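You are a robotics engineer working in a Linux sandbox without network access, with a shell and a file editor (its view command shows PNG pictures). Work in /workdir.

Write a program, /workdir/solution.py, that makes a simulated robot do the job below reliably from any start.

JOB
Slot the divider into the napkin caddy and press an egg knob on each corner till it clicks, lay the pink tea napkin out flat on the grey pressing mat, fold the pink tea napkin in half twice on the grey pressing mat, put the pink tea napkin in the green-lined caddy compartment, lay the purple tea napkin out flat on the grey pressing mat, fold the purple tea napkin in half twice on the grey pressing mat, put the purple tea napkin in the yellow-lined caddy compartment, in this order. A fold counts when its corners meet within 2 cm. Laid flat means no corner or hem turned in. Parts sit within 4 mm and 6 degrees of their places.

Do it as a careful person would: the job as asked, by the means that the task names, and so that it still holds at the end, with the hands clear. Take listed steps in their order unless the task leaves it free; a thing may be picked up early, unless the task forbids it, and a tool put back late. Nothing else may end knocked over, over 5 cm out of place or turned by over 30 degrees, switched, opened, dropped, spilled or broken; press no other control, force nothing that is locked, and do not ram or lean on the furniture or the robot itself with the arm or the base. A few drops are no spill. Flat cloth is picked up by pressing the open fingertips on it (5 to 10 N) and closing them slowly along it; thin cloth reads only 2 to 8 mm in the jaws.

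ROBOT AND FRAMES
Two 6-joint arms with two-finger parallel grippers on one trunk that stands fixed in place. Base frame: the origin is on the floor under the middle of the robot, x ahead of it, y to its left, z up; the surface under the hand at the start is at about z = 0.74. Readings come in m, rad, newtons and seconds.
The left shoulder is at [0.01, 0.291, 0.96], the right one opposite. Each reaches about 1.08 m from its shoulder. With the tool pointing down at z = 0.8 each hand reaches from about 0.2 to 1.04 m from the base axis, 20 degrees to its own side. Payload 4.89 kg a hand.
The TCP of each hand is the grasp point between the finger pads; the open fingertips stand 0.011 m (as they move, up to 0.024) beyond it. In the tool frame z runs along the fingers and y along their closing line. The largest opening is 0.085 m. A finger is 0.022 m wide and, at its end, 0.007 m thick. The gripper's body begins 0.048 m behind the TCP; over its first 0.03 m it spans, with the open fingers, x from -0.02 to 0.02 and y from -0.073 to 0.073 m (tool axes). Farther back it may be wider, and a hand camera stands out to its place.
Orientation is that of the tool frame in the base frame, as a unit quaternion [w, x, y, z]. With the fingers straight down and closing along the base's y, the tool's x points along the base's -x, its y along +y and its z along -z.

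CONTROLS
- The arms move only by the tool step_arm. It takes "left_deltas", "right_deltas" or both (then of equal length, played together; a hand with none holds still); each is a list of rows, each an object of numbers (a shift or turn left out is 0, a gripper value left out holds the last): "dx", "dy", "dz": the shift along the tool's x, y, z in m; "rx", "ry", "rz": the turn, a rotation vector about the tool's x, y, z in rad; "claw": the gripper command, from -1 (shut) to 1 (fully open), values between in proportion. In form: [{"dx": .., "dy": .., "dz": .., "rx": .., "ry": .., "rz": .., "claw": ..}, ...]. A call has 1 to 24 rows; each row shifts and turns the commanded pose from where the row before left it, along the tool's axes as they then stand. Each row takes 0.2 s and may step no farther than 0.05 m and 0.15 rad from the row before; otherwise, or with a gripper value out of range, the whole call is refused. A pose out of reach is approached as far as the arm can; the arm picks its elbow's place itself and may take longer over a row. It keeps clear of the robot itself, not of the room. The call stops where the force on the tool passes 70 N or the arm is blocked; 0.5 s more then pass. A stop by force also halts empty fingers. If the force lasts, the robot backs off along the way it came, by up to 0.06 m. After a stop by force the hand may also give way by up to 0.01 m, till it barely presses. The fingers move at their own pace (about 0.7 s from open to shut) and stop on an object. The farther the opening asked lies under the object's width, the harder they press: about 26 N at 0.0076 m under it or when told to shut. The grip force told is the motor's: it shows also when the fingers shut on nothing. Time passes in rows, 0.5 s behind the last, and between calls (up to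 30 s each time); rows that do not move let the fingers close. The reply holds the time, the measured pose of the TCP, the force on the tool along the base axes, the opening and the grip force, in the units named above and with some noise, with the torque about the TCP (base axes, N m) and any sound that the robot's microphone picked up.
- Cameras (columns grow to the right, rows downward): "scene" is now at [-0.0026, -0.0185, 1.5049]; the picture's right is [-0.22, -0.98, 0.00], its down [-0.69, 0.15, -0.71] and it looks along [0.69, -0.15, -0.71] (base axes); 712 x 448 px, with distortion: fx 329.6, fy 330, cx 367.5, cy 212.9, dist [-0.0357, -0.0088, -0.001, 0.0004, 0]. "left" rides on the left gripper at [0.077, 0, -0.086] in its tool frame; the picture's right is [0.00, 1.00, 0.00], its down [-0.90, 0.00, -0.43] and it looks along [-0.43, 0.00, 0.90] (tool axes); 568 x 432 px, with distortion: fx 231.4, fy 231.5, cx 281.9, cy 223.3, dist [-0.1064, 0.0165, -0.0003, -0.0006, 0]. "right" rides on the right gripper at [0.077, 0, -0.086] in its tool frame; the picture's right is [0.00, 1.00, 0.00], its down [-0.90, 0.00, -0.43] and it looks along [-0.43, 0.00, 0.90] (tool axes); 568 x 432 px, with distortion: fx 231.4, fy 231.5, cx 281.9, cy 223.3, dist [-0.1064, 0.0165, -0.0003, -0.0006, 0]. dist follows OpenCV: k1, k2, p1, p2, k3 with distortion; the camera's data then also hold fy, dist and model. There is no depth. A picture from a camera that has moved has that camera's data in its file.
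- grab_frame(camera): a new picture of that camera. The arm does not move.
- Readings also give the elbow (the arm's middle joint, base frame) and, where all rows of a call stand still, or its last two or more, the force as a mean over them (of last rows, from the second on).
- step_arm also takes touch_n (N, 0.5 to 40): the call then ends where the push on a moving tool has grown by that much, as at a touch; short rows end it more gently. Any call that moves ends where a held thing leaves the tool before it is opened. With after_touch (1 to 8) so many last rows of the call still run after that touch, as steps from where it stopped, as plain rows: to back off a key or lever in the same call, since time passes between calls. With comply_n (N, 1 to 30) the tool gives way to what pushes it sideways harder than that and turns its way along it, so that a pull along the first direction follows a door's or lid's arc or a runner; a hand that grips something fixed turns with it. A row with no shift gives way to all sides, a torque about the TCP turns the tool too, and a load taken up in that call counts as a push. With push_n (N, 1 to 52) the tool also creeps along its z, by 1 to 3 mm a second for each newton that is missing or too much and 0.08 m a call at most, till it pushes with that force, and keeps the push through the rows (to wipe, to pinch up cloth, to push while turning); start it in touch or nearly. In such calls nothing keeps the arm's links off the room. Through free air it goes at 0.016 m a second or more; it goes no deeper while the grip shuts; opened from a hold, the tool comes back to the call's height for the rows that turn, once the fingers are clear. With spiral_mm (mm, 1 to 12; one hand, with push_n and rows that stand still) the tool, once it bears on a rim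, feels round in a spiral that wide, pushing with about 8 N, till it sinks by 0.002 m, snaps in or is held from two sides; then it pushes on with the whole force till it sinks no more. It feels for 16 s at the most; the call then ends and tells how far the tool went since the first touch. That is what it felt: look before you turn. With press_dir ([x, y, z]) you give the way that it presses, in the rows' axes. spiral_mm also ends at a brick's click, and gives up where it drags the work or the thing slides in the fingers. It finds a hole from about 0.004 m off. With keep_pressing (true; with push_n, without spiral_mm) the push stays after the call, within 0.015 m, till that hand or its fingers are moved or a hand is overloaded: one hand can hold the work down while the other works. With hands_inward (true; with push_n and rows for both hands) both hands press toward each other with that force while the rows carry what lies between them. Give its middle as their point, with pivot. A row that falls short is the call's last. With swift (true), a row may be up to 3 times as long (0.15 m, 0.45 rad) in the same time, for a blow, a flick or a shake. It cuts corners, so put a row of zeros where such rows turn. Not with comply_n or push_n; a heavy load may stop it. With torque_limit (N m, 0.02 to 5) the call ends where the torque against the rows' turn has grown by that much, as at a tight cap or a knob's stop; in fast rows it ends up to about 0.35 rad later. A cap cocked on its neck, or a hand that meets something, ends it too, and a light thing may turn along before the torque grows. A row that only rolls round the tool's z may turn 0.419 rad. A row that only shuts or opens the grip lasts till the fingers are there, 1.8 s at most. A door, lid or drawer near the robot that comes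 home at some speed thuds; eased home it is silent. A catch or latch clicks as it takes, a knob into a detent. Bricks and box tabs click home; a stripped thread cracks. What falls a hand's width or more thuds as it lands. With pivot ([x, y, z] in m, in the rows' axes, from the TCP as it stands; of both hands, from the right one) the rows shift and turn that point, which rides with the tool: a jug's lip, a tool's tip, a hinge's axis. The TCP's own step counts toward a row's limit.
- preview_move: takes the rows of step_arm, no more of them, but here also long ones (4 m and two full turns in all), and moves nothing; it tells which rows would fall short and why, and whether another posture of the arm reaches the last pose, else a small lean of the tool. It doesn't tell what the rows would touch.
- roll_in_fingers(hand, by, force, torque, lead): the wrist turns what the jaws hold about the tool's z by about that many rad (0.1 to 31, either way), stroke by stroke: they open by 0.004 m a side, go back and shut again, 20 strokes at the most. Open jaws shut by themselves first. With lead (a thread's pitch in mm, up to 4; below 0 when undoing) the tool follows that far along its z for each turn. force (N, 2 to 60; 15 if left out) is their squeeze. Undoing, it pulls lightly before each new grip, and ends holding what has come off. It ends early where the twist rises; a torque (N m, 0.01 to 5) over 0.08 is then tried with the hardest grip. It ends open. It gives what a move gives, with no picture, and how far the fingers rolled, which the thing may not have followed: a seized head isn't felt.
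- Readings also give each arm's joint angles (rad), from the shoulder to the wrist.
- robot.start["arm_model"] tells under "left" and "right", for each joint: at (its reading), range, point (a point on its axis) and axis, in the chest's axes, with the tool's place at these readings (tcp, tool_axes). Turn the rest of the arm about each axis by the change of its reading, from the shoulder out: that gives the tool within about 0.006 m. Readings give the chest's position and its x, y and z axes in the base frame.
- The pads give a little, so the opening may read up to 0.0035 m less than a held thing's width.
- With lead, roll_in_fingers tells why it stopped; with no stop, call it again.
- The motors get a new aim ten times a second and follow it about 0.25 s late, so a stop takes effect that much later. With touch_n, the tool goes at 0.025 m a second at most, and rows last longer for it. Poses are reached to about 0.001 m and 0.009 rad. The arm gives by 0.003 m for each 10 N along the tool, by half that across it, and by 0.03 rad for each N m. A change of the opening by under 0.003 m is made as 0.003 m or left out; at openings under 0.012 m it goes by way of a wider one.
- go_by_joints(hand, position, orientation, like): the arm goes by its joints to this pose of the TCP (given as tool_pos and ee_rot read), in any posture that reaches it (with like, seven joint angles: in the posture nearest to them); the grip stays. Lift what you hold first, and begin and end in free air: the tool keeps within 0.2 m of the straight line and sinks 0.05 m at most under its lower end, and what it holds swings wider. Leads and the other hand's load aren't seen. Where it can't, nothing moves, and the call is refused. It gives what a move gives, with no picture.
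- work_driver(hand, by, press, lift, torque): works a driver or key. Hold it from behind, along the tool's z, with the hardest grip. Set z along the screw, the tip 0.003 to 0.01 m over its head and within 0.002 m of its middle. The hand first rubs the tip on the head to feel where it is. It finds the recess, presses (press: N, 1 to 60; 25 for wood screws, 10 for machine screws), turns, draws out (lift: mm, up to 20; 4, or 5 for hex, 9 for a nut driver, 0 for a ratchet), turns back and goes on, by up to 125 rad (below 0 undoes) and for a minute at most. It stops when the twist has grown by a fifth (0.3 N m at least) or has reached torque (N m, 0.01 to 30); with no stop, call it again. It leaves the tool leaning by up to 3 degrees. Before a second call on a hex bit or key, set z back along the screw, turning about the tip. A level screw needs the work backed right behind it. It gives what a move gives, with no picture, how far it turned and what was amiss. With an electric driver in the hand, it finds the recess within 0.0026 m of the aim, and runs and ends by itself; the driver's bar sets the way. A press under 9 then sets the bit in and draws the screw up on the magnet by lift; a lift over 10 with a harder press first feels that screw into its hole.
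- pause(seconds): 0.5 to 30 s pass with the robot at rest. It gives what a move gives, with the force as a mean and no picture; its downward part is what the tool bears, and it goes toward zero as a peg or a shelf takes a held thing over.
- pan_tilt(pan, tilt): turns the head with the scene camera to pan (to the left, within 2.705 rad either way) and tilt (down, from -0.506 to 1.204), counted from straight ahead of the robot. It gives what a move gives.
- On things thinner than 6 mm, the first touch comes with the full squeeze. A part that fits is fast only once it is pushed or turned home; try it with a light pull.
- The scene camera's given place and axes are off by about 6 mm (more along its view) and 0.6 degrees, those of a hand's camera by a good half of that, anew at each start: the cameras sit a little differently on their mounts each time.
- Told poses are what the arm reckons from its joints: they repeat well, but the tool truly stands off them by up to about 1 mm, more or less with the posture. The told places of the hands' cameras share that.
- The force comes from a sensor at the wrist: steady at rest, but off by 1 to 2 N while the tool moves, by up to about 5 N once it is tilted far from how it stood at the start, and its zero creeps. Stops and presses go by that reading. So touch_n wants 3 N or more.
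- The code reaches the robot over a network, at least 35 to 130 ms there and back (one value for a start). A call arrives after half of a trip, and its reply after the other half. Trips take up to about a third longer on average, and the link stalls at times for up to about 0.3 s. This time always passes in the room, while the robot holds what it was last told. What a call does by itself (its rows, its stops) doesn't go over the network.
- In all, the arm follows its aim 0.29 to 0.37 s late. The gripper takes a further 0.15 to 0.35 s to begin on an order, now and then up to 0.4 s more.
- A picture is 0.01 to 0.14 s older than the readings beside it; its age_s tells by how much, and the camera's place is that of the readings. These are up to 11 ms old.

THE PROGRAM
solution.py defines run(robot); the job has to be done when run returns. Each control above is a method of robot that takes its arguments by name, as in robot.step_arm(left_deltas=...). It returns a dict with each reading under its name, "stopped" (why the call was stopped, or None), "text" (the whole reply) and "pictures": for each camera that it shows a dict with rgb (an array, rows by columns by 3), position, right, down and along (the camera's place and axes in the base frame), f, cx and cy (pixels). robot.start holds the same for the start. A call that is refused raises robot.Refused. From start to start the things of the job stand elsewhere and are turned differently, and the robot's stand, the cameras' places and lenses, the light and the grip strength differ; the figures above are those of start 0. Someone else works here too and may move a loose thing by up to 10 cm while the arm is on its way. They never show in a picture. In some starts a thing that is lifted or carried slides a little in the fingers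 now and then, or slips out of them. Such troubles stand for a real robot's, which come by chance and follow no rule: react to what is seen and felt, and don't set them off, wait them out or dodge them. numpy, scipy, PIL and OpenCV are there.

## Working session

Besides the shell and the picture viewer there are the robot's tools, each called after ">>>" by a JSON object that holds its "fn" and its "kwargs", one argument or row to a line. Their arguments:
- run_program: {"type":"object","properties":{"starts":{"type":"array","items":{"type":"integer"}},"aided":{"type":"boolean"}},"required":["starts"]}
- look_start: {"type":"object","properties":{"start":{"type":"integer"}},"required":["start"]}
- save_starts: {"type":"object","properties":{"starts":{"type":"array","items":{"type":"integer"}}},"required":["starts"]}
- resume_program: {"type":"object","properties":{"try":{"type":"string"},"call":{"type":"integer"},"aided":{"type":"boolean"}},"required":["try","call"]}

Start 0 reads:
clock: 0.0
left_tool_pos: [0.6452, 0.0485, 1.0139]
left_ee_rot: [0.0, 0.0, 1.0, 0.0]
left_ft_force: [0.0, 0.0, 0.0]
left_moment: [0.0, 0.0, 0.0]
left_opening: 0.0853
left_gripper_force: 0.1
left_joint angles: [0.372, 0.48, 0.0, 1.299, 1.78, 1.571, 0.372]
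left_elbow: [0.24, 0.3421, 1.337]
right_tool_pos: [0.5478, -0.4661, 1.0859]
right_ee_rot: [0.0, 0.0, 1.0, 0.0]
right_ft_force: [0.0, 0.0, 0.0]
right_moment: [0.0, 0.0, 0.0]
right_opening: 0.0853
right_gripper_force: 0.1
right_joint angles: [-0.372, -0.04, 0.0, 1.756, 1.717, 1.571, -0.372]
right_elbow: [0.0469, -0.407, 1.3849]
chest position: [-0.0001, 0.0, 0.96]
chest axes: [[1.0, 0.0, 0.0], [0.0, 1.0, 0.0], [0.0, 0.0, 1.0]]
head pan, tilt: [-0.22, 0.785]
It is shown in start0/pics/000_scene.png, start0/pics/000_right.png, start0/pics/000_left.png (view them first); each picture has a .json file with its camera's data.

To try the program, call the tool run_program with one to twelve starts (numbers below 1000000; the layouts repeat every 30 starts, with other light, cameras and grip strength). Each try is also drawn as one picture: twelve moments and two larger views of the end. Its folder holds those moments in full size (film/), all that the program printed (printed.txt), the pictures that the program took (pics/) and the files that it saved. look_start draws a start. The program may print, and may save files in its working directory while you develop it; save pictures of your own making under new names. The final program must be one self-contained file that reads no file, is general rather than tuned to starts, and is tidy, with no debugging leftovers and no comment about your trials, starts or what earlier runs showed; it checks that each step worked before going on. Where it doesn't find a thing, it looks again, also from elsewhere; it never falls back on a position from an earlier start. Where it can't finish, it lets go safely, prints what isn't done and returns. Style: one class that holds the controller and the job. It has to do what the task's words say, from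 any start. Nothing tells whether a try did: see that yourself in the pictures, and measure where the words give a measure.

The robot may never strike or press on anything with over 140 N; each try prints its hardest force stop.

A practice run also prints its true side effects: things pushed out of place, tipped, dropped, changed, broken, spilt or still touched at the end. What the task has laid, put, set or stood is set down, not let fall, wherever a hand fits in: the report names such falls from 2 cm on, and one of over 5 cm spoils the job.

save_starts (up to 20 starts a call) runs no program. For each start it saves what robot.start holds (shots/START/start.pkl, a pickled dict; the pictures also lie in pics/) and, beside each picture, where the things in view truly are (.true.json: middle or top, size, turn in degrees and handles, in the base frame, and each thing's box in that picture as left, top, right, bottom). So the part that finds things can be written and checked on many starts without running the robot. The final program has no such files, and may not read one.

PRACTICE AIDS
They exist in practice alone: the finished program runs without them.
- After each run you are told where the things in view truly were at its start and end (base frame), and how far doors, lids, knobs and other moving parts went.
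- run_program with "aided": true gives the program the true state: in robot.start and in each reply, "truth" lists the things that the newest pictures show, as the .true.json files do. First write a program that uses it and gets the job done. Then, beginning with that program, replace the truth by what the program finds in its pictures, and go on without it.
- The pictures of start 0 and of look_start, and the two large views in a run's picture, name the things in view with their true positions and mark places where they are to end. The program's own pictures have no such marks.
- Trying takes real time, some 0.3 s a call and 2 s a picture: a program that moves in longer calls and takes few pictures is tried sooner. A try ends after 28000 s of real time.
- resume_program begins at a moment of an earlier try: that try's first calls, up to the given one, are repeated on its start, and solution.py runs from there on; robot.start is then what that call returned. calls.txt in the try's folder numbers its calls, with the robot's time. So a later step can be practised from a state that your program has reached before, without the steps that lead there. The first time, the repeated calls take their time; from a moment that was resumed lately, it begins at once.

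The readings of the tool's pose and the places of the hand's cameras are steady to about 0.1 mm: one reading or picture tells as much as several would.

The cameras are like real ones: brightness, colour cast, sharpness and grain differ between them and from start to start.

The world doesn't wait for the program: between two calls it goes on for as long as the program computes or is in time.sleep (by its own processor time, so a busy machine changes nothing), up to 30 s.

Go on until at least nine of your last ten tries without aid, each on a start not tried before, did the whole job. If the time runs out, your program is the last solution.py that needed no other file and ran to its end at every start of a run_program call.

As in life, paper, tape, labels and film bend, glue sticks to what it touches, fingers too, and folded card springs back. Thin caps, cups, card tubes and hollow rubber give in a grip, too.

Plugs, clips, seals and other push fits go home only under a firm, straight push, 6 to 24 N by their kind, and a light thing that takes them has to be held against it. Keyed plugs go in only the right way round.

```bash
cd /workdir; ls -laR . | head -50; cat start0/pics/*.json; nproc; free -g; python3 -c "import cv2, scipy, numpy; print(cv2.__version__, scipy.__version__, numpy.__version__)"
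```

```text
.:
total 16
drwxr-xr-x  4 agent agent 4096 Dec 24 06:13 .
drwxr-xr-x 22 root  root  4096 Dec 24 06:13 ..
drwxr-xr-x  2 agent agent 4096 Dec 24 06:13 pics
drwxr-xr-x  3 agent agent 4096 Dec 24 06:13 start0

./pics:
total 8
drwxr-xr-x 2 agent agent 4096 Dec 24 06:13 .
drwxr-xr-x 4 agent agent 4096 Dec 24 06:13 ..

./start0:
total 12
drwxr-xr-x 3 agent agent 4096 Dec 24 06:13 .
drwxr-xr-x 4 agent agent 4096 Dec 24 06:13 ..
drwxr-xr-x 2 agent agent 4096 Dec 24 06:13 pics

./start0/pics:
total 1012
drwxr-xr-x 2 agent agent   4096 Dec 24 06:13 .
drwxr-xr-x 3 agent agent   4096 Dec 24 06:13 ..
-rw-r--r-- 1 agent agent    274 Jan  1  1970 000_left.json
-rw-r--r-- 1 agent agent 302954 Jan  1  1970 000_left.png
-rw-r--r-- 1 agent agent    277 Jan  1  1970 000_right.json
-rw-r--r-- 1 agent agent 335705 Jan  1  1970 000_right.png
-rw-r--r-- 1 agent agent    278 Jan  1  1970 000_scene.json
-rw-r--r-- 1 agent agent 374953 Jan  1  1970 000_scene.png
{"position": [0.5689, 0.0487, 1.1004], "right": [-0.0, 1.0, -0.0005], "down": [0.9017, 0.0003, 0.4324], "along": [0.4324, -0.0004, -0.9017], "f": 231.4, "cx": 281.9, "cy": 223.3, "fy": 231.5, "dist": [-0.1064, 0.0165, -0.0003, -0.0006, 0], "model": "radial", "age_s": 0.024}{"position": [0.4715, -0.4656, 1.1716], "right": [0.0009, 1.0, 0.0001], "down": [0.9017, -0.0008, 0.4322], "along": [0.4322, -0.0002, -0.9017], "f": 231.4, "cx": 281.9, "cy": 223.3, "fy": 231.5, "dist": [-0.1064, 0.0165, -0.0003, -0.0006, 0], "model": "radial", "age_s": 0.049}{"position": [-0.0026, -0.0185, 1.5049], "right": [-0.2173, -0.9761, 0.0], "down": [-0.6905, 0.1537, -0.7068], "along": [0.69, -0.1536, -0.7074], "f": 329.6, "cx": 367.5, "cy": 212.9, "fy": 330.0, "dist": [-0.0357, -0.0088, -0.001, 0.0004, 0], "model": "radial", "age_s": 0.044}2
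               total        used        free      shared  buff/cache   available
Mem:               3           0           3           0           0           3
Swap:              0           0           0
4.12.0 1.16.1 2.3.5
```

View /workdir/start0/pics/000_scene.png

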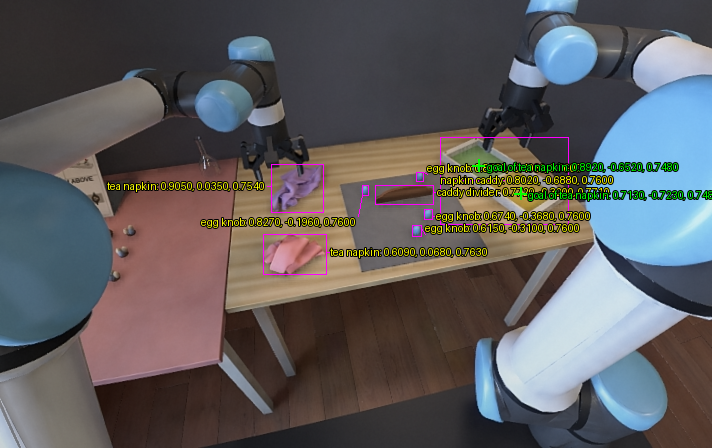

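View /workdir/start0/pics/000_left.png

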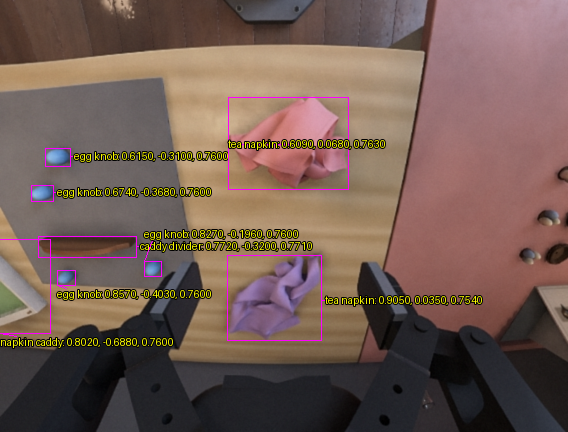

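View /workdir/start0/pics/000_right.png

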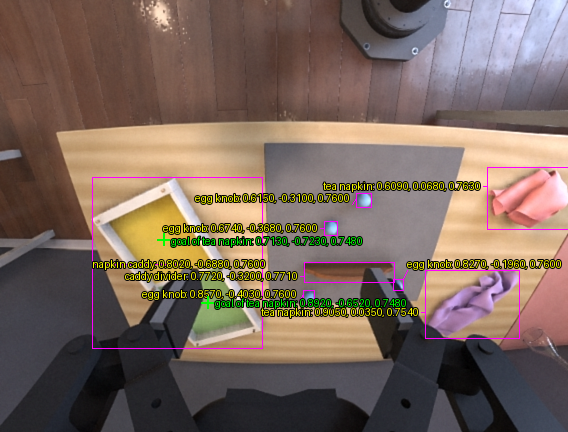

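>>> {"fn": "save_starts", "kwargs": {
  "starts": [0,1,2,3,4,5,6,7,8,9,10,11,12,13,14,15,16,17,18,19]
}}

```text
shots/0: start.pkl, pics/000_scene.true.json, pics/000_right.true.json, pics/000_left.true.json
shots/1: start.pkl, pics/000_scene.true.json, pics/000_right.true.json, pics/000_left.true.json
shots/2: start.pkl, pics/000_scene.true.json, pics/000_right.true.json, pics/000_left.true.json
shots/3: start.pkl, pics/000_scene.true.json, pics/000_right.true.json, pics/000_left.true.json
shots/4: start.pkl, pics/000_scene.true.json, pics/000_right.true.json, pics/000_left.true.json
shots/5: start.pkl, pics/000_scene.true.json, pics/000_right.true.json, pics/000_left.true.json
shots/6: start.pkl, pics/000_scene.true.json, pics/000_right.true.json, pics/000_left.true.json
shots/7: start.pkl, pics/000_scene.true.json, pics/000_right.true.json, pics/000_left.true.json
shots/8: start.pkl, pics/000_scene.true.json, pics/000_right.true.json, pics/000_left.true.json
shots/9: start.pkl, pics/000_scene.true.json, pics/000_right.true.json, pics/000_left.true.json
shots/10: start.pkl, pics/000_scene.true.json, pics/000_right.true.json, pics/000_left.true.json
shots/11: start.pkl, pics/000_scene.true.json, pics/000_right.true.json, pics/000_left.true.json
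shots/12: start.pkl, pics/000_scene.true.json, pics/000_right.true.json, pics/000_left.true.json
shots/13: start.pkl, pics/000_scene.true.json, pics/000_right.true.json, pics/000_left.true.json
shots/14: start.pkl, pics/000_scene.true.json, pics/000_right.true.json, pics/000_left.true.json
shots/15: start.pkl, pics/000_scene.true.json, pics/000_right.true.json, pics/000_left.true.json
shots/16: start.pkl, pics/000_scene.true.json, pics/000_right.true.json, pics/000_left.true.json
shots/17: start.pkl, pics/000_scene.true.json, pics/000_right.true.json, pics/000_left.true.json
shots/18: start.pkl, pics/000_scene.true.json, pics/000_right.true.json, pics/000_left.true.json
shots/19: start.pkl, pics/000_scene.true.json, pics/000_right.true.json, pics/000_left.true.json
```

>>> {"fn": "save_starts", "kwargs": {
  "starts": [20,21,22,23,24,25,26,27,28,29]
}}

```text
shots/20: start.pkl, pics/000_scene.true.json, pics/000_right.true.json, pics/000_left.true.json
shots/21: start.pkl, pics/000_scene.true.json, pics/000_right.true.json, pics/000_left.true.json
shots/22: start.pkl, pics/000_scene.true.json, pics/000_right.true.json, pics/000_left.true.json
shots/23: start.pkl, pics/000_scene.true.json, pics/000_right.true.json, pics/000_left.true.json
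shots/24: start.pkl, pics/000_scene.true.json, pics/000_right.true.json, pics/000_left.true.json
shots/25: start.pkl, pics/000_scene.true.json, pics/000_right.true.json, pics/000_left.true.json
shots/26: start.pkl, pics/000_scene.true.json, pics/000_right.true.json, pics/000_left.true.json
shots/27: start.pkl, pics/000_scene.true.json, pics/000_right.true.json, pics/000_left.true.json
shots/28: start.pkl, pics/000_scene.true.json, pics/000_right.true.json, pics/000_left.true.json
shots/29: start.pkl, pics/000_scene.true.json, pics/000_right.true.json, pics/000_left.true.json
```

```bash
cd /workdir; ls -R shots/0; cat shots/0/pics/000_right.true.json; echo; cat shots/0/pics/000_scene.true.json; python3 -c "
import pickle
d=pickle.load(open('shots/0/start.pkl','rb'))
for k,v in d.items():
    if k=='pictures':
        for c,p in v.items(): print(c,{a:(b if a!='rgb' else b.shape) for a,b in p.items()})
    else: print(k,repr(v))
"
```

```text
shots/0:
pics
start.pkl

shots/0/pics:
000_left.json
000_left.png
000_left.true.json
000_right.json
000_right.png
000_right.true.json
000_scene.json
000_scene.png
000_scene.true.json
{"time_s": 0.0, "things": [{"name": "napkin caddy", "centre": [0.802, -0.688, 0.76], "size": [0.196, 0.412, 0.04], "yaw": 112.0, "tilt": 0, "foot_top_z": [0.74, 0.78], "box": [92, 177, 262, 348]}, {"name": "caddy divider", "centre": [0.772, -0.32, 0.771], "size": [0.196, 0.01, 0.052], "yaw": -90.0, "tilt": 0, "foot_top_z": [0.745, 0.797], "box": [304, 262, 394, 282]}, {"name": "egg knob", "centre": [0.674, -0.368, 0.76], "size": [0.025, 0.024, 0.031], "yaw": -83.0, "tilt": 0, "foot_top_z": [0.745, 0.776], "box": [324, 221, 337, 235]}, {"name": "egg knob", "centre": [0.857, -0.403, 0.76], "size": [0.025, 0.024, 0.031], "yaw": -33.0, "tilt": 0, "foot_top_z":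 [0.745, 0.776], "box": [303, 290, 314, 304]}, {"name": "egg knob", "centre": [0.615, -0.31, 0.76], "size": [0.025, 0.024, 0.031], "yaw": 168.0, "tilt": 0, "foot_top_z": [0.745, 0.776], "box": [356, 193, 371, 207]}, {"name": "egg knob", "centre": [0.827, -0.196, 0.76], "size": [0.025, 0.024, 0.031], "yaw": -70.0, "tilt": 0, "foot_top_z": [0.745, 0.776], "box": [393, 279, 403, 290]}, {"name": "tea napkin", "centre": [0.609, 0.068, 0.763], "corners": [[0.644, 0.151, 0.741], [0.544, 0.09, 0.759], [0.604, -0.032, 0.742], [0.65, -0.004, 0.751]], "top_z": 0.807, "own_corners": [[0.644, 0.151, 0.741], [0.631, 0.048, 0.741], [0.604, -0.032, 0.742], [0.643, 0.07, 0.794]], "lies_open": 0.17, "box": [487, 167, 569, 229]}, {"name": "grey pressing mat", "top": [0.703, -0.308, 0.745], "size": [0.38, 0.38], "yaw": -90.0}, {"name": "green-lined caddy compartment", "top": [0.892, -0.652, 0.748], "size": [0.18, 0.18], "yaw": 112.0}, {"name": "tea napkin", "centre": [0.905, 0.035, 0.754], "corners": [[0.802, 0.122, 0.749], [0.829, 0.036, 0.742], [0.999, -0.071, 0.748], [1.006, 0.062, 0.741]], "top_z": 0.792, "own_corners": [[0.802, 0.122, 0.749], [0.829, 0.036, 0.742], [1.003, -0.017, 0.741], [0.987, 0.09, 0.741]], "lies_open": 0.31, "box": [425, 270, 519, 338]}, {"name": "yellow-lined caddy compartment", "top": [0.713, -0.723, 0.748], "size": [0.18, 0.18], "yaw": 112.0}]}
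{"time_s": 0.0, "things": [{"name": "napkin caddy", "centre": [0.802, -0.688, 0.76], "size": [0.196, 0.412, 0.04], "yaw": 112.0, "tilt": 0, "foot_top_z": [0.74, 0.78], "box": [440, 137, 568, 224]}, {"name": "caddy divider", "centre": [0.772, -0.32, 0.771], "size": [0.196, 0.01, 0.052], "yaw": -90.0, "tilt": 0, "foot_top_z": [0.745, 0.797], "box": [375, 185, 433, 204]}, {"name": "egg knob", "centre": [0.674, -0.368, 0.76], "size": [0.025, 0.024, 0.031], "yaw": -83.0, "tilt": 0, "foot_top_z": [0.745, 0.776], "box": [424, 209, 432, 219]}, {"name": "egg knob", "centre": [0.857, -0.403, 0.76], "size": [0.025, 0.024, 0.031], "yaw": -33.0, "tilt": 0, "foot_top_z": [0.745, 0.776], "box": [416, 172, 423, 181]}, {"name": "egg knob", "centre": [0.615, -0.31, 0.76], "size": [0.025, 0.024, 0.031], "yaw": 168.0, "tilt": 0, "foot_top_z": [0.745, 0.776], "box": [412, 225, 421, 236]}, {"name": "egg knob", "centre": [0.827, -0.196, 0.76], "size": [0.025, 0.024, 0.031], "yaw": -70.0, "tilt": 0, "foot_top_z": [0.745, 0.776], "box": [362, 185, 368, 195]}, {"name": "tea napkin", "centre": [0.609, 0.068, 0.763], "corners": [[0.644, 0.151, 0.741], [0.544, 0.09, 0.759], [0.604, -0.032, 0.742], [0.65, -0.004, 0.751]], "top_z": 0.807, "own_corners": [[0.644, 0.151, 0.741], [0.631, 0.048, 0.741], [0.604, -0.032, 0.742], [0.643, 0.07, 0.794]], "lies_open": 0.17, "box": [263, 234, 326, 274]}, {"name": "grey pressing mat", "top": [0.703, -0.308, 0.745], "size": [0.38, 0.38], "yaw": -90.0}, {"name": "green-lined caddy compartment", "top": [0.892, -0.652, 0.748], "size": [0.18, 0.18], "yaw": 112.0}, {"name": "tea napkin", "centre": [0.905, 0.035, 0.754], "corners": [[0.802, 0.122, 0.749], [0.829, 0.036, 0.742], [0.999, -0.071, 0.748], [1.006, 0.062, 0.741]], "top_z": 0.792, "own_corners": [[0.802, 0.122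, 0.749], [0.829, 0.036, 0.742], [1.003, -0.017, 0.741], [0.987, 0.09, 0.741]], "lies_open": 0.31, "box": [271, 164, 323, 212]}, {"name": "yellow-lined caddy compartment", "top": [0.713, -0.723, 0.748], "size": [0.18, 0.18], "yaw": 112.0}]}stopped None
text 'clock: 0.0\nleft_tool_pos: [0.6452, 0.0485, 1.0139]\nleft_ee_rot: [0.0, 0.0, 1.0, 0.0]\nleft_ft_force: [0.0, 0.0, 0.0]\nleft_moment: [0.0, 0.0, 0.0]\nleft_opening: 0.0853\nleft_gripper_force: 0.1\nleft_joint angles: [0.372, 0.48, 0.0, 1.299, 1.78, 1.571, 0.372]\nleft_elbow: [0.24, 0.3421, 1.337]\nright_tool_pos: [0.5478, -0.4661, 1.0859]\nright_ee_rot: [0.0, 0.0, 1.0, 0.0]\nright_ft_force: [0.0, 0.0, 0.0]\nright_moment: [0.0, 0.0, 0.0]\nright_opening: 0.0853\nright_gripper_force: 0.1\nright_joint angles: [-0.372, -0.04, 0.0, 1.756, 1.717, 1.571, -0.372]\nright_elbow: [0.0469, -0.407, 1.3849]\nchest position: [-0.0001, 0.0, 0.96]\nchest axes: [[1.0, 0.0, 0.0], [0.0, 1.0, 0.0], [0.0, 0.0, 1.0]]\nhead pan, tilt: [-0.22, 0.785]'
clock 0.0
left_tool_pos [0.6452, 0.0485, 1.0139]
left_ee_rot [0.0, 0.0, 1.0, 0.0]
left_ft_force [0.0, 0.0, 0.0]
left_moment [0.0, 0.0, 0.0]
left_opening 0.0853
left_gripper_force 0.1
left_joint angles [0.372, 0.48, 0.0, 1.299, 1.78, 1.571, 0.372]
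left_elbow [0.24, 0.3421, 1.337]
right_tool_pos [0.5478, -0.4661, 1.0859]
right_ee_rot [0.0, 0.0, 1.0, 0.0]
right_ft_force [0.0, 0.0, 0.0]
right_moment [0.0, 0.0, 0.0]
right_opening 0.0853
right_gripper_force 0.1
right_joint angles [-0.372, -0.04, 0.0, 1.756, 1.717, 1.571, -0.372]
right_elbow [0.0469, -0.407, 1.3849]
chest position [-0.0001, 0.0, 0.96]
chest axes [[1.0, 0.0, 0.0], [0.0, 1.0, 0.0], [0.0, 0.0, 1.0]]
head pan, tilt [-0.22, 0.785]
scene {'position': array([-0.0026, -0.0185,  1.5049]), 'right': array([-0.2173, -0.9761,  0.    ]), 'down': array([-0.6905,  0.1537, -0.7068]), 'along': array([ 0.69  , -0.1536, -0.7074]), 'f': 329.6, 'cx': 367.5, 'cy': 212.9, 'fy': 330.0, 'dist': array([-0.0357, -0.0088, -0.001 ,  0.0004,  0.    ]), 'model': 'radial', 'age_s': 0.044, 'rgb': (448, 712, 3)}
right {'position': array([ 0.4715, -0.4656,  1.1716]), 'right': array([9.e-04, 1.e+00, 1.e-04]), 'down': array([ 9.017e-01, -8.000e-04,  4.322e-01]), 'along': array([ 4.322e-01, -2.000e-04, -9.017e-01]), 'f': 231.4, 'cx': 281.9, 'cy': 223.3, 'fy': 231.5, 'dist': array([-0.1064,  0.0165, -0.0003, -0.0006,  0.    ]), 'model': 'radial', 'age_s': 0.049, 'rgb': (432, 568, 3)}
left {'position': array([0.5689, 0.0487, 1.1004]), 'right': array([-0.e+00,  1.e+00, -5.e-04]), 'down': array([9.017e-01, 3.000e-04, 4.324e-01]), 'along': array([ 4.324e-01, -4.000e-04, -9.017e-01]), 'f': 231.4, 'cx': 281.9, 'cy': 223.3, 'fy': 231.5, 'dist': array([-0.1064,  0.0165, -0.0003, -0.0006,  0.    ]), 'model': 'radial', 'age_s': 0.024, 'rgb': (432, 568, 3)}
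arm_model {'left': {'at': [0.37106, 0.48031, 0.0, 1.29818, 1.77954, 1.5708, 0.37141], 'range': [[-2.96706, 2.96706], [-1.65806, 1.95477], [0.0, 0.0], [0.03491, 2.86234], [-1.15192, 4.76475], [-2.96706, 2.96706], [-3.05433, 3.05433]], 'point': [[0.06, 0.42, 0.0], [0.01, 0.2914, 0.0], [0.01, 0.2914, 0.0], [0.2405, 0.3423, 0.3769], [0.5979, 0.2032, 0.296], [0.5519, 0.0848, 0.296], [0.6452, 0.0485, 0.1961]], 'axis': [[0.0, 0.0, -1.0], [0.3626, 0.9319, 0.0], [0.0, 0.0, 0.0], [0.3626, 0.9319, 0.0], [-0.3626, -0.9319, 0.0], [0.9319, -0.3626, 0.0009], [-0.0008, 0.0004, 1.0]], 'slides': [False, False, False, False, False, False, False], 'tcp': [0.6453, 0.0485, 0.0541], 'tool_axes': [[-1.0, -0.0002, -0.0008], [-0.0002, 1.0, -0.0004], [0.0008, -0.0004, -1.0]]}, 'right': {'at': [-0.37123, -0.03962, 0.0, 1.7558, 1.71653, 1.57045, -0.37088], 'range': [[-2.96706, 2.96706], [-1.65806, 1.95477], [0.0, 0.0], [0.03491, 2.86234], [-1.15192, 4.76475], [-2.96706, 2.96706], [-3.05433, 3.05433]], 'point': [[0.06, -0.42, 0.0], [0.1101, -0.2914, 0.0], [0.1101, -0.2914, 0.0], [0.0469, -0.4074, 0.4247], [0.4083, -0.5481, 0.3679], [0.4544, -0.4297, 0.3679], [0.5476, -0.466, 0.2679]], 'axis': [[0.0, 0.0, 1.0], [0.3628, 0.9319, 0.0], [0.0, 0.0, 0.0], [0.3628, 0.9319, 0.0], [-0.3628, -0.9319, 0.0], [-0.9319, 0.3628, -0.0004], [0.0006, 0.0002, -1.0]], 'slides': [False, False, False, False, False, False, False], 'tcp': [0.5477, -0.466, 0.1259], 'tool_axes': [[-1.0, 0.0004, -0.0006], [0.0004, 1.0, 0.0002], [0.0006, 0.0002, -1.0]]}}
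```

```bash
cd /workdir; mkdir -p tmp; python3 -c "
import pickle, json, numpy as np, cv2
for s in range(30):
    d=pickle.load(open(f'shots/{s}/start.pkl','rb'))
    th={}
    for c in ['scene','left','right']:
        for t in json.load(open(f'shots/{s}/pics/000_{c}.true.json'))['things']:
            th[(t['name'],tuple(t.get('centre',t.get('top'))))]=t
    print(s, 'L',d['left_tool_pos'],'R',d['right_tool_pos'],d['head pan, tilt'], d['chest position'])
    for (n,c),t in sorted(th.items()):
        print('    ',n,c,t.get('size'),t.get('yaw'),t.get('tilt',''),t.get('lies_open',''), t.get('top_z',''))
" > tmp/all.txt; head -75 tmp/all.txt
python3 -c "
import pickle, numpy as np, cv2
for k in range(0,30,6):
    ims=[]
    for s in range(k,k+6):
        d=pickle.load(open(f'/workdir/shots/{s}/start.pkl','rb'))
        im=d['pictures']['scene']['rgb'][:,:,::-1].copy()
        cv2.putText(im,str(s),(10,30),0,1,(0,255,255),2)
        ims.append(cv2.resize(im,(712,448)))
    cv2.imwrite(f'/workdir/tmp/m{k}.png',np.vstack([np.hstack(ims[0:2]),np.hstack(ims[2:4]),np.hstack(ims[4:6])]))
"
```

```text
0 L [0.6452, 0.0485, 1.0139] R [0.5478, -0.4661, 1.0859] [-0.22, 0.785] [-0.0001, 0.0, 0.96]
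     caddy divider (0.772, -0.32, 0.771) [0.196, 0.01, 0.052] -90.0 0  
     egg knob (0.615, -0.31, 0.76) [0.025, 0.024, 0.031] 168.0 0  
     egg knob (0.674, -0.368, 0.76) [0.025, 0.024, 0.031] -83.0 0  
     egg knob (0.827, -0.196, 0.76) [0.025, 0.024, 0.031] -70.0 0  
     egg knob (0.857, -0.403, 0.76) [0.025, 0.024, 0.031] -33.0 0  
     green-lined caddy compartment (0.892, -0.652, 0.748) [0.18, 0.18] 112.0   
     grey pressing mat (0.703, -0.308, 0.745) [0.38, 0.38] -90.0   
     napkin caddy (0.802, -0.688, 0.76) [0.196, 0.412, 0.04] 112.0 0  
     tea napkin (0.609, 0.068, 0.763) None None  0.17 0.807
     tea napkin (0.905, 0.035, 0.754) None None  0.31 0.792
     yellow-lined caddy compartment (0.713, -0.723, 0.748) [0.18, 0.18] 112.0   
1 L [0.6093, 0.2003, 1.0179] R [0.6362, -0.2971, 0.9897] [-0.072, 0.899] [0.0001, 0.0001, 0.96]
     caddy divider (0.626, -0.058, 0.771) [0.196, 0.01, 0.052] -107.0 0  
     egg knob (0.41, -0.016, 0.76) [0.025, 0.024, 0.031] 54.0 0  
     egg knob (0.458, 0.077, 0.76) [0.025, 0.024, 0.031] 8.0 0  
     egg knob (0.504, -0.08, 0.76) [0.025, 0.024, 0.031] -94.0 0  
     egg knob (0.527, -0.169, 0.76) [0.025, 0.024, 0.031] -25.0 0  
     green-lined caddy compartment (0.828, -0.389, 0.748) [0.18, 0.18] 103.0   
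     grey pressing mat (0.553, -0.058, 0.745) [0.38, 0.38] -90.0   
     napkin caddy (0.735, -0.41, 0.76) [0.196, 0.412, 0.04] 103.0 0  
     tea napkin (0.468, 0.323, 0.756) None None  0.18 0.79
     tea napkin (0.73, 0.24, 0.756) None None  0.23 0.788
     yellow-lined caddy compartment (0.641, -0.431, 0.748) [0.18, 0.18] 103.0   
2 L [0.5737, 0.2213, 1.0379] R [0.5635, -0.2588, 1.0566] [-0.007, 0.871] [-0.0001, -0.0, 0.9599]
     caddy divider (0.677, -0.044, 0.771) [0.196, 0.01, 0.052] -86.0 0  
     egg knob (0.46, 0.0, 0.76) [0.025, 0.024, 0.031] 44.0 0  
     egg knob (0.568, -0.091, 0.76) [0.025, 0.024, 0.031] 28.0 0  
     egg knob (0.632, 0.128, 0.76) [0.025, 0.024, 0.031] -126.0 0  
     egg knob (0.633, -0.05, 0.76) [0.025, 0.024, 0.031] 84.0 0  
     green-lined caddy compartment (0.609, -0.324, 0.748) [0.18, 0.18] -97.0   
     grey pressing mat (0.603, -0.008, 0.745) [0.38, 0.38] -90.0   
     napkin caddy (0.704, -0.336, 0.76) [0.196, 0.412, 0.04] -97.0 0  
     tea napkin (0.491, 0.344, 0.76) None None  0.2 0.805
     tea napkin (0.789, 0.329, 0.757) None None  0.19 0.785
     yellow-lined caddy compartment (0.8, -0.347, 0.748) [0.18, 0.18] -97.0   
3 L [0.5412, 0.1488, 1.024] R [0.5791, -0.3244, 1.0071] [-0.243, 0.899] [0.0002, -0.0001, 0.9603]
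     caddy divider (0.488, -0.182, 0.771) [0.196, 0.01, 0.052] -105.0 0  
     egg knob (0.418, -0.151, 0.76) [0.025, 0.024, 0.031] -78.0 0  
     egg knob (0.581, -0.188, 0.76) [0.025, 0.024, 0.031] -115.0 0  
     egg knob (0.638, -0.144, 0.76) [0.025, 0.024, 0.031] -93.0 0  
     egg knob (0.693, -0.075, 0.76) [0.025, 0.024, 0.031] 49.0 0  
     green-lined caddy compartment (0.552, -0.462, 0.748) [0.18, 0.18] -108.0   
     grey pressing mat (0.553, -0.108, 0.745) [0.38, 0.38] -90.0   
     napkin caddy (0.644, -0.491, 0.76) [0.196, 0.412, 0.04] -108.0 0  
     tea napkin (0.467, 0.236, 0.758) None None  0.17 0.799
     tea napkin (0.712, 0.163, 0.756) None None  0.29 0.797
     yellow-lined caddy compartment (0.735, -0.52, 0.748) [0.18, 0.18] -108.0   
4 L [0.5612, 0.1917, 1.0527] R [0.5853, -0.2817, 1.0049] [-0.227, 0.93] [0.0001, 0.0001, 0.9599]
     caddy divider (0.628, -0.095, 0.771) [0.196, 0.01, 0.052] -83.0 0  
     egg knob (0.416, -0.089, 0.76) [0.025, 0.024, 0.031] 25.0 0  
     egg knob (0.45, -0.176, 0.76) [0.025, 0.024, 0.031] -162.0 0  
     egg knob (0.535, -0.132, 0.76) [0.025, 0.024, 0.031] -111.0 0  
     egg knob (0.648, -0.235, 0.76) [0.025, 0.024, 0.031] -132.0 0  
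     green-lined caddy compartment (0.578, -0.427, 0.748) [0.18, 0.18] -91.0   
     grey pressing mat (0.553, -0.108, 0.745) [0.38, 0.38] -90.0   
     napkin caddy (0.674, -0.429, 0.76) [0.196, 0.412, 0.04] -91.0 0  
     tea napkin (0.453, 0.255, 0.759) None None  0.19 0.803
     tea napkin (0.699, 0.169, 0.754) None None  0.25 0.792
     yellow-lined caddy compartment (0.77, -0.431, 0.748) [0.18, 0.18] -91.0   
5 L [0.5345, 0.1685, 1.0797] R [0.6128, -0.3075, 1.0416] [-0.091, 0.894] [-0.0001, 0.0001, 0.96]
     caddy divider (0.54, -0.044, 0.771) [0.196, 0.01, 0.052] -64.0 0  
     egg knob (0.643, -0.139, 0.76) [0.025, 0.024, 0.031] -11.0 0  
     egg knob (0.658, -0.044, 0.76) [0.025, 0.024, 0.031] 97.0 0  
     egg knob (0.729, -0.2, 0.76) [0.025, 0.024, 0.031] 160.0 0  
     egg knob (0.744, -0.068, 0.76) [0.025, 0.024, 0.031] 7.0 0  
     green-lined caddy compartment (0.533, -0.392, 0.748) [0.18, 0.18] -102.0   
     grey pressing mat (0.603, -0.058, 0.745) [0.38, 0.38] -90.0   
     napkin caddy (0.627, -0.412, 0.76) [0.196, 0.412, 0.04] -102.0 0  
     tea napkin (0.48, 0.282, 0.757) None None  0.26 0.798
     tea napkin (0.754, 0.24, 0.754) None None  0.32 0.784
     yellow-lined caddy compartment (0.721, -0.432, 0.748) [0.18, 0.18] -102.0   
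6 L [0.616, 0.1376, 1.016] R [0.6181, -0.3147, 1.0278] [-0.145, 0.852] [0.0001, -0.0001, 0.96]
     caddy divider (0.655, -0.061, 0.771) [0.196, 0.01, 0.052] -98.0 0  
     egg knob (0.546, -0.036, 0.76) [0.025, 0.024, 0.031] -54.0 0  
```

View /workdir/tmp/m0.png

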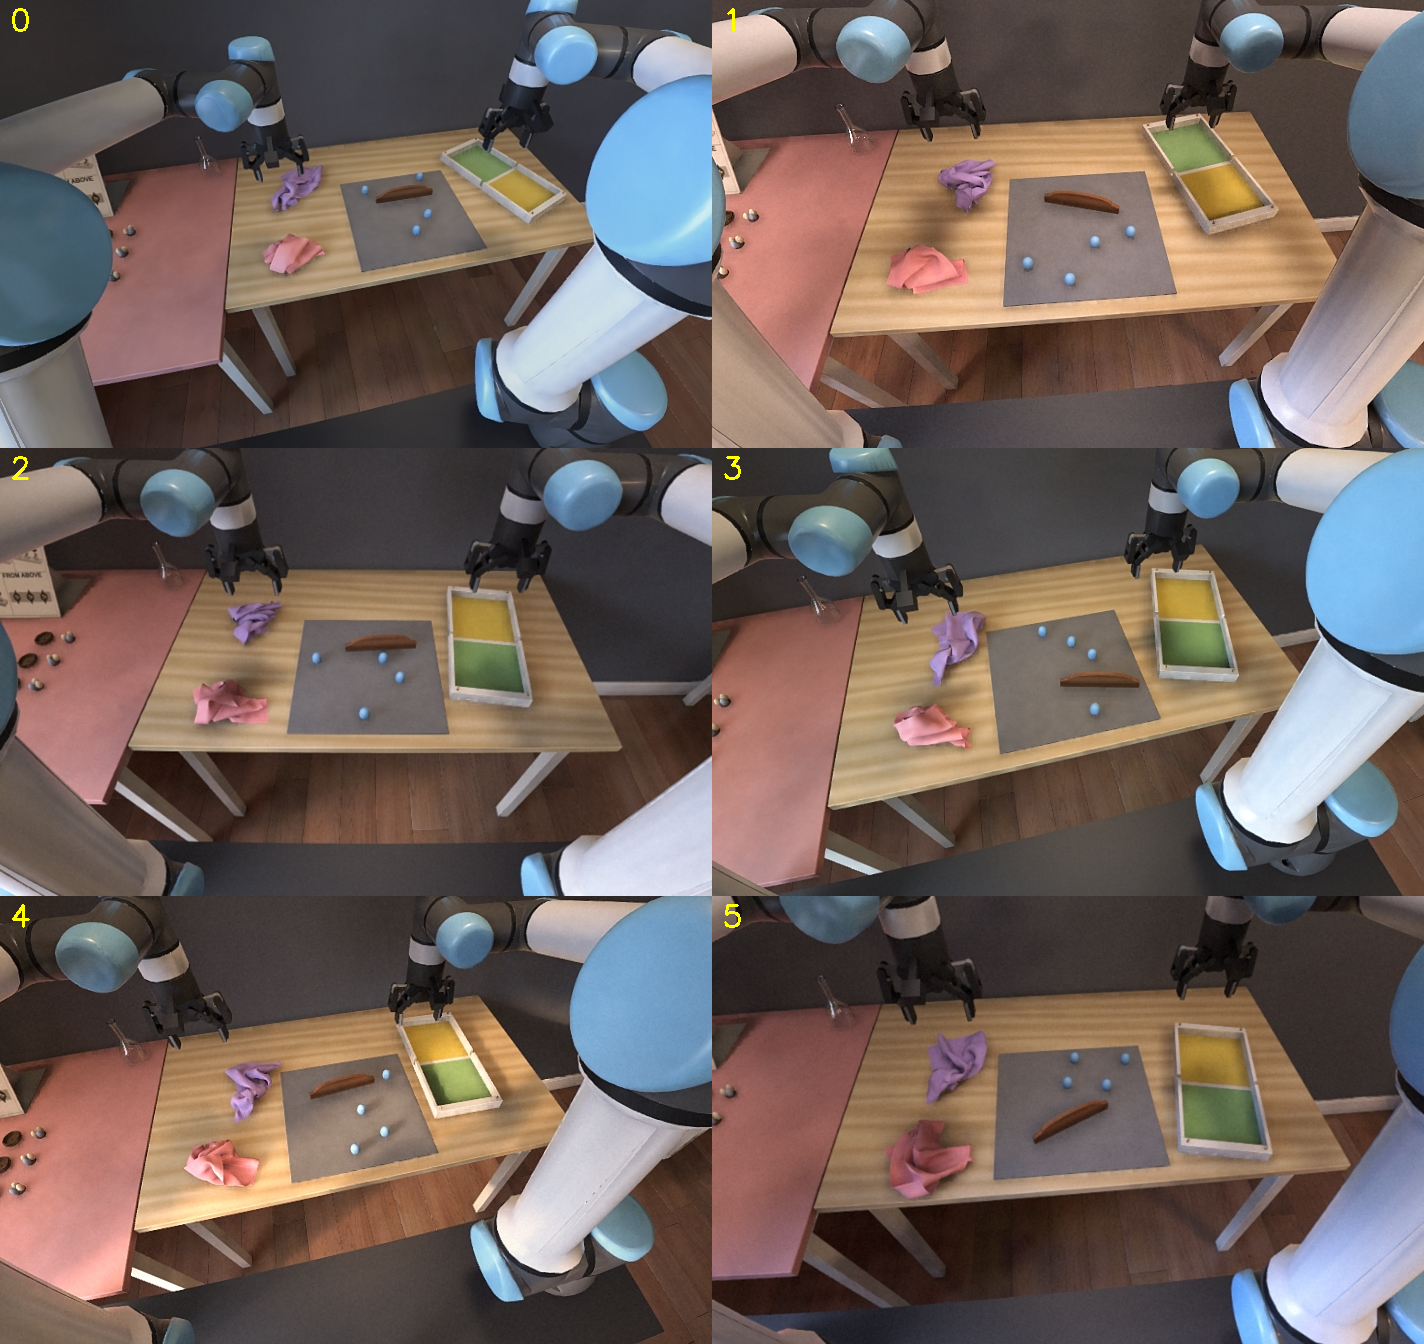

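```bash
cd /workdir; python3 -c "
import pickle, json, numpy as np, cv2
for s in range(30):
    d=pickle.load(open(f'shots/{s}/start.pkl','rb'))
    th={}
    for c in ['scene','left','right']:
        for t in json.load(open(f'shots/{s}/pics/000_{c}.true.json'))['things']:
            th[(t['name'],tuple(t.get('centre',t.get('top'))))]=t
    g=lambda n:[t for (m,c),t in sorted(th.items()) if m==n]
    m=g('grey pressing mat')[0]; c=g('napkin caddy')[0]; dv=g('caddy divider')[0]
    print(s,'mat',m['top'][:2],m['yaw'],'cad',c['centre'][:2],c['yaw'],'div',dv['centre'][:2],dv['yaw'],dv['tilt'],'nap',[t['centre'][:2] for t in g('tea napkin')],len(g('egg knob')), set(t['name'] for t in th.values())-{'grey pressing mat','napkin caddy','caddy divider','egg knob','tea napkin','green-lined caddy compartment','yellow-lined caddy compartment'}, d['pictures']['scene']['rgb'].shape,d['pictures']['scene']['f'],d['pictures']['left']['f'])
"
```

```text
0 mat [0.703, -0.308] -90.0 cad [0.802, -0.688] 112.0 div [0.772, -0.32] -90.0 0 nap [[0.609, 0.068], [0.905, 0.035]] 4 set() (448, 712, 3) 329.6 231.4
1 mat [0.553, -0.058] -90.0 cad [0.735, -0.41] 103.0 div [0.626, -0.058] -107.0 0 nap [[0.468, 0.323], [0.73, 0.24]] 4 set() (448, 712, 3) 375.9 231.4
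2 mat [0.603, -0.008] -90.0 cad [0.704, -0.336] -97.0 div [0.677, -0.044] -86.0 0 nap [[0.491, 0.344], [0.789, 0.329]] 4 set() (448, 712, 3) 366.4 231.4
3 mat [0.553, -0.108] -90.0 cad [0.644, -0.491] -108.0 div [0.488, -0.182] -105.0 0 nap [[0.467, 0.236], [0.712, 0.163]] 4 set() (448, 712, 3) 369.0 231.4
4 mat [0.553, -0.108] -90.0 cad [0.674, -0.429] -91.0 div [0.628, -0.095] -83.0 0 nap [[0.453, 0.255], [0.699, 0.169]] 4 set() (448, 712, 3) 332.5 231.4
5 mat [0.603, -0.058] -90.0 cad [0.627, -0.412] -102.0 div [0.54, -0.044] -64.0 0 nap [[0.48, 0.282], [0.754, 0.24]] 4 set() (448, 712, 3) 399.8 231.4
6 mat [0.653, -0.108] -90.0 cad [0.738, -0.451] -95.0 div [0.655, -0.061] -98.0 0 nap [[0.541, 0.216], [0.856, 0.221]] 4 set() (448, 712, 3) 347.5 231.4
7 mat [0.653, -0.058] -90.0 cad [0.704, -0.407] 103.0 div [0.697, -0.124] -79.0 0 nap [[0.534, 0.286], [0.823, 0.264]] 4 set() (448, 712, 3) 391.2 231.4
8 mat [0.753, -0.008] -90.0 cad [0.845, -0.401] 92.0 div [0.823, 0.006] -96.0 0 nap [[0.634, 0.342], [0.899, 0.343]] 4 set() (448, 712, 3) 371.1 231.4
9 mat [0.703, -0.058] -90.0 cad [0.807, -0.439] -99.0 div [0.735, -0.119] -93.0 0 nap [[0.579, 0.293], [0.834, 0.286]] 4 set() (448, 712, 3) 384.0 231.4
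10 mat [0.703, -0.058] -90.0 cad [0.766, -0.389] -99.0 div [0.708, -0.016] -77.0 0 nap [[0.598, 0.302], [0.859, 0.255]] 4 set() (448, 712, 3) 380.3 231.4
11 mat [0.603, -0.008] -90.0 cad [0.665, -0.361] -95.0 div [0.65, 0.036] -86.0 0 nap [[0.506, 0.327], [0.778, 0.372]] 4 set() (448, 712, 3) 333.6 231.4
12 mat [0.653, 0.042] -90.0 cad [0.677, -0.351] -66.0 div [0.628, 0.062] -98.0 0 nap [[0.584, 0.358], [0.801, 0.339]] 4 set() (448, 712, 3) 387.6 231.4
13 mat [0.753, -0.158] -90.0 cad [0.895, -0.465] -81.0 div [0.81, -0.212] -89.0 0 nap [[0.615, 0.203], [0.898, 0.156]] 4 set() (448, 712, 3) 347.6 231.4
14 mat [0.703, 0.042] -90.0 cad [0.79, -0.358] -108.0 div [0.773, 0.065] -79.0 0 nap [[0.575, 0.347], [0.856, 0.369]] 4 set() (448, 712, 3) 417.2 231.4
15 mat [0.653, -0.108] -90.0 cad [0.693, -0.431] -85.0 div [0.716, -0.179] -102.0 0 nap [[0.587, 0.207], [0.831, 0.259]] 4 set() (448, 712, 3) 387.7 231.4
16 mat [0.603, -0.158] -90.0 cad [0.635, -0.536] 82.0 div [0.702, -0.185] -120.0 0 nap [[0.514, 0.17], [0.761, 0.164]] 4 set() (448, 712, 3) 360.0 231.4
17 mat [0.553, -0.008] -90.0 cad [0.569, -0.325] -94.0 div [0.645, -0.012] -92.0 0 nap [[0.432, 0.314], [0.704, 0.364]] 4 set() (448, 712, 3) 332.9 231.4
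18 mat [0.553, -0.158] -90.0 cad [0.601, -0.489] 78.0 div [0.597, -0.142] -76.0 0 nap [[0.437, 0.175], [0.692, 0.094]] 4 set() (448, 712, 3) 404.7 231.4
19 mat [0.653, -0.008] -90.0 cad [0.766, -0.378] 92.0 div [0.731, -0.054] -101.0 0 nap [[0.562, 0.328], [0.807, 0.292]] 4 set() (448, 712, 3) 383.0 231.4
20 mat [0.603, -0.108] -90.0 cad [0.647, -0.512] -87.0 div [0.674, -0.09] -108.0 0 nap [[0.491, 0.241], [0.69, 0.252]] 4 set() (448, 712, 3) 361.9 231.4
21 mat [0.603, -0.108] -90.0 cad [0.641, -0.494] -113.0 div [0.564, -0.097] -91.0 0 nap [[0.521, 0.216], [0.768, 0.156]] 4 set() (448, 712, 3) 331.8 231.4
22 mat [0.653, -0.108] -90.0 cad [0.715, -0.496] 104.0 div [0.714, -0.073] -81.0 0 nap [[0.567, 0.223], [0.805, 0.192]] 4 set() (448, 712, 3) 356.2 231.4
23 mat [0.553, -0.058] -90.0 cad [0.604, -0.44] -66.0 div [0.535, -0.024] -96.0 0 nap [[0.412, 0.288], [0.645, 0.324]] 4 set() (448, 712, 3) 331.9 231.4
24 mat [0.653, -0.158] -90.0 cad [0.766, -0.554] 92.0 div [0.702, -0.156] -79.0 0 nap [[0.536, 0.211], [0.798, 0.151]] 4 set() (448, 712, 3) 389.5 231.4
25 mat [0.603, -0.158] -90.0 cad [0.648, -0.555] 92.0 div [0.552, -0.143] -88.0 0 nap [[0.49, 0.192], [0.804, 0.157]] 4 set() (448, 712, 3) 331.6 231.4
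26 mat [0.553, -0.008] -90.0 cad [0.625, -0.426] -91.0 div [0.569, 0.014] -77.0 0 nap [[0.457, 0.317], [0.745, 0.298]] 4 set() (448, 712, 3) 344.2 231.4
27 mat [0.653, 0.042] -90.0 cad [0.757, -0.3] 94.0 div [0.736, -0.011] -96.0 0 nap [[0.522, 0.389], [0.8, 0.393]] 4 set() (448, 712, 3) 416.4 231.4
28 mat [0.753, -0.108] -90.0 cad [0.85, -0.475] -68.0 div [0.759, -0.119] -86.0 0 nap [[0.651, 0.235], [0.892, 0.148]] 4 set() (448, 712, 3) 417.5 231.4
29 mat [0.603, -0.008] -90.0 cad [0.718, -0.39] -111.0 div [0.607, -0.044] -76.0 0 nap [[0.491, 0.374], [0.767, 0.329]] 4 set() (448, 712, 3) 334.5 231.4
```

View /workdir/tmp/m6.png

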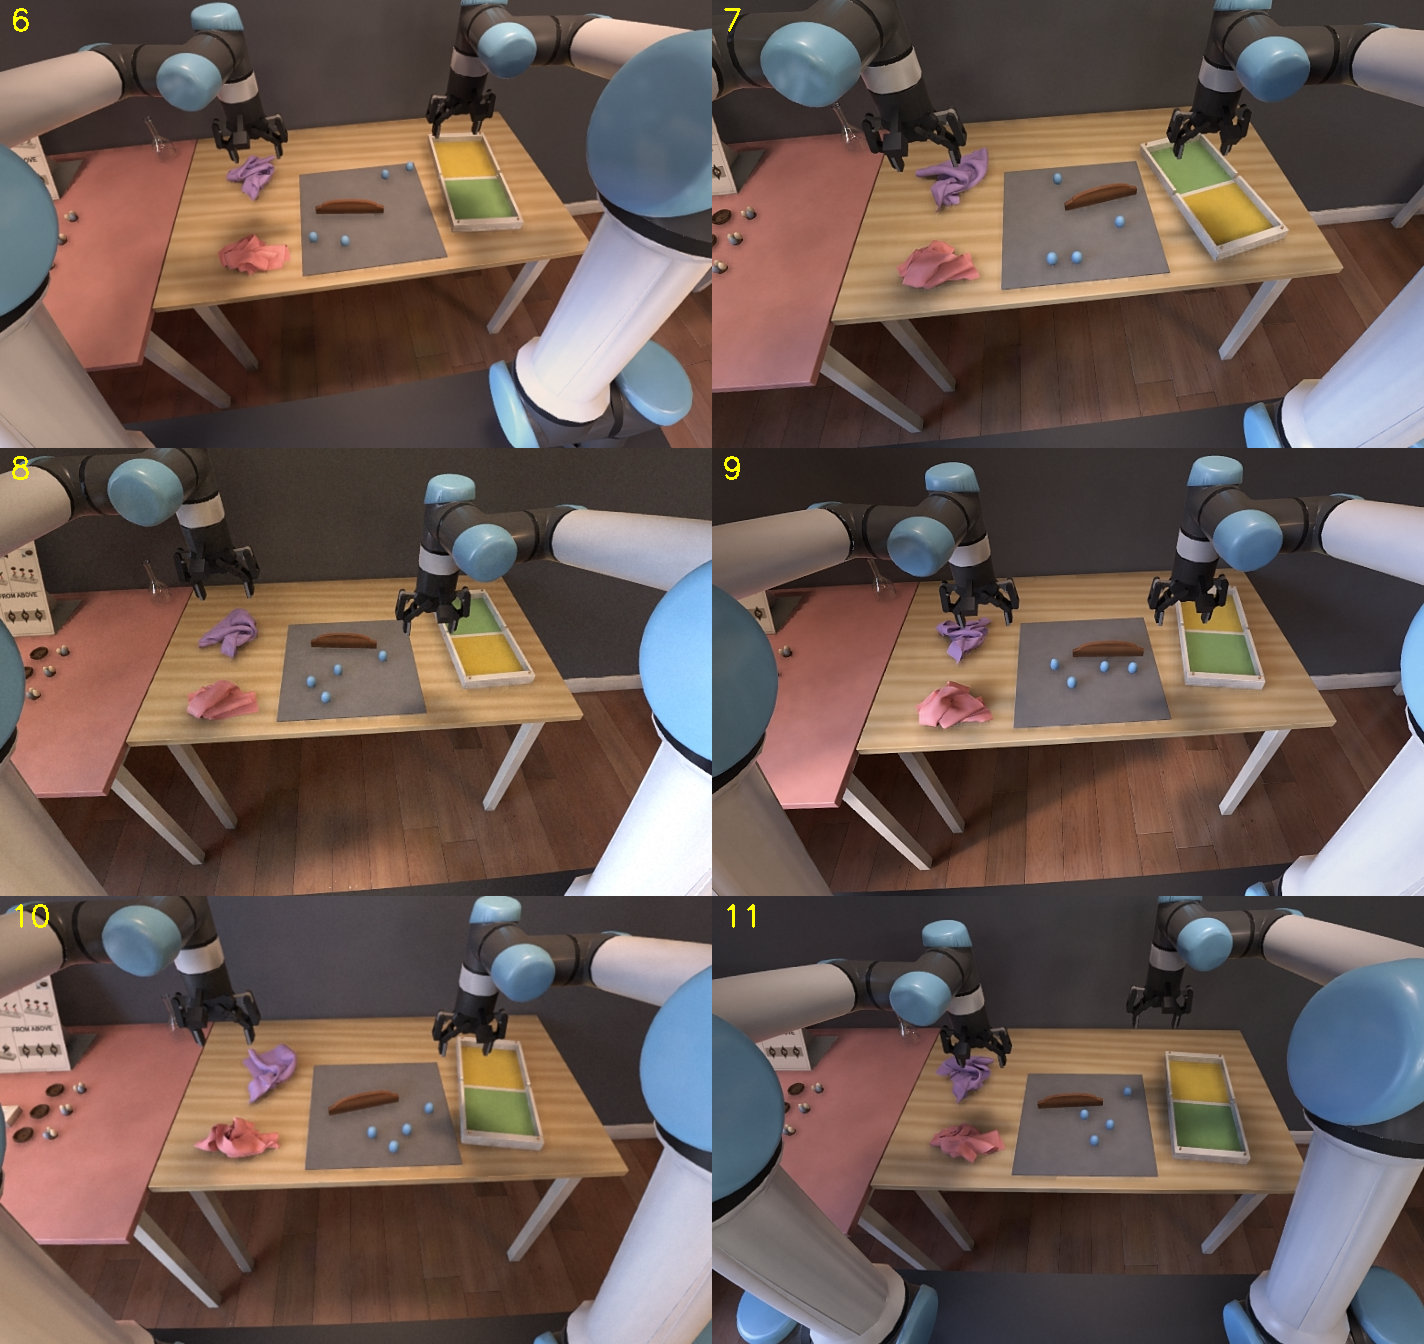

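>>> {"fn": "look_start", "kwargs": {
  "start": 2
}}

```text
clock: 0.0
left_tool_pos: [0.5737, 0.2213, 1.0379]
left_ee_rot: [0.0, 0.0, 1.0, 0.0]
left_ft_force: [0.0, 0.0, 0.0]
left_moment: [0.0, 0.0, 0.0]
left_opening: 0.0851
left_gripper_force: 0.1
left_joint angles: [0.122, 0.131, 0.0, 1.702, 1.833, 1.571, 0.124]
left_elbow: [0.1141, 0.406, 1.3812]
right_tool_pos: [0.5635, -0.2588, 1.0566]
right_ee_rot: [-0.001, 0.0, 1.0, 0.0]
right_ft_force: [0.0, 0.0, 0.0]
right_moment: [0.0, 0.0, 0.0]
right_opening: 0.0851
right_gripper_force: 0.1
right_joint angles: [0.054, 0.068, 0.0, 1.723, 1.789, 1.571, 0.054]
right_elbow: [0.0878, -0.411, 1.3839]
chest position: [-0.0001, -0.0, 0.9599]
chest axes: [[1.0, 0.0, 0.0], [0.0, 1.0, 0.0], [0.0, 0.0, 1.0]]
head pan, tilt: [-0.007, 0.871]
pictures: runs/003_start2/pics/000_scene.png, runs/003_start2/pics/000_right.png, runs/003_start2/pics/000_left.png
```

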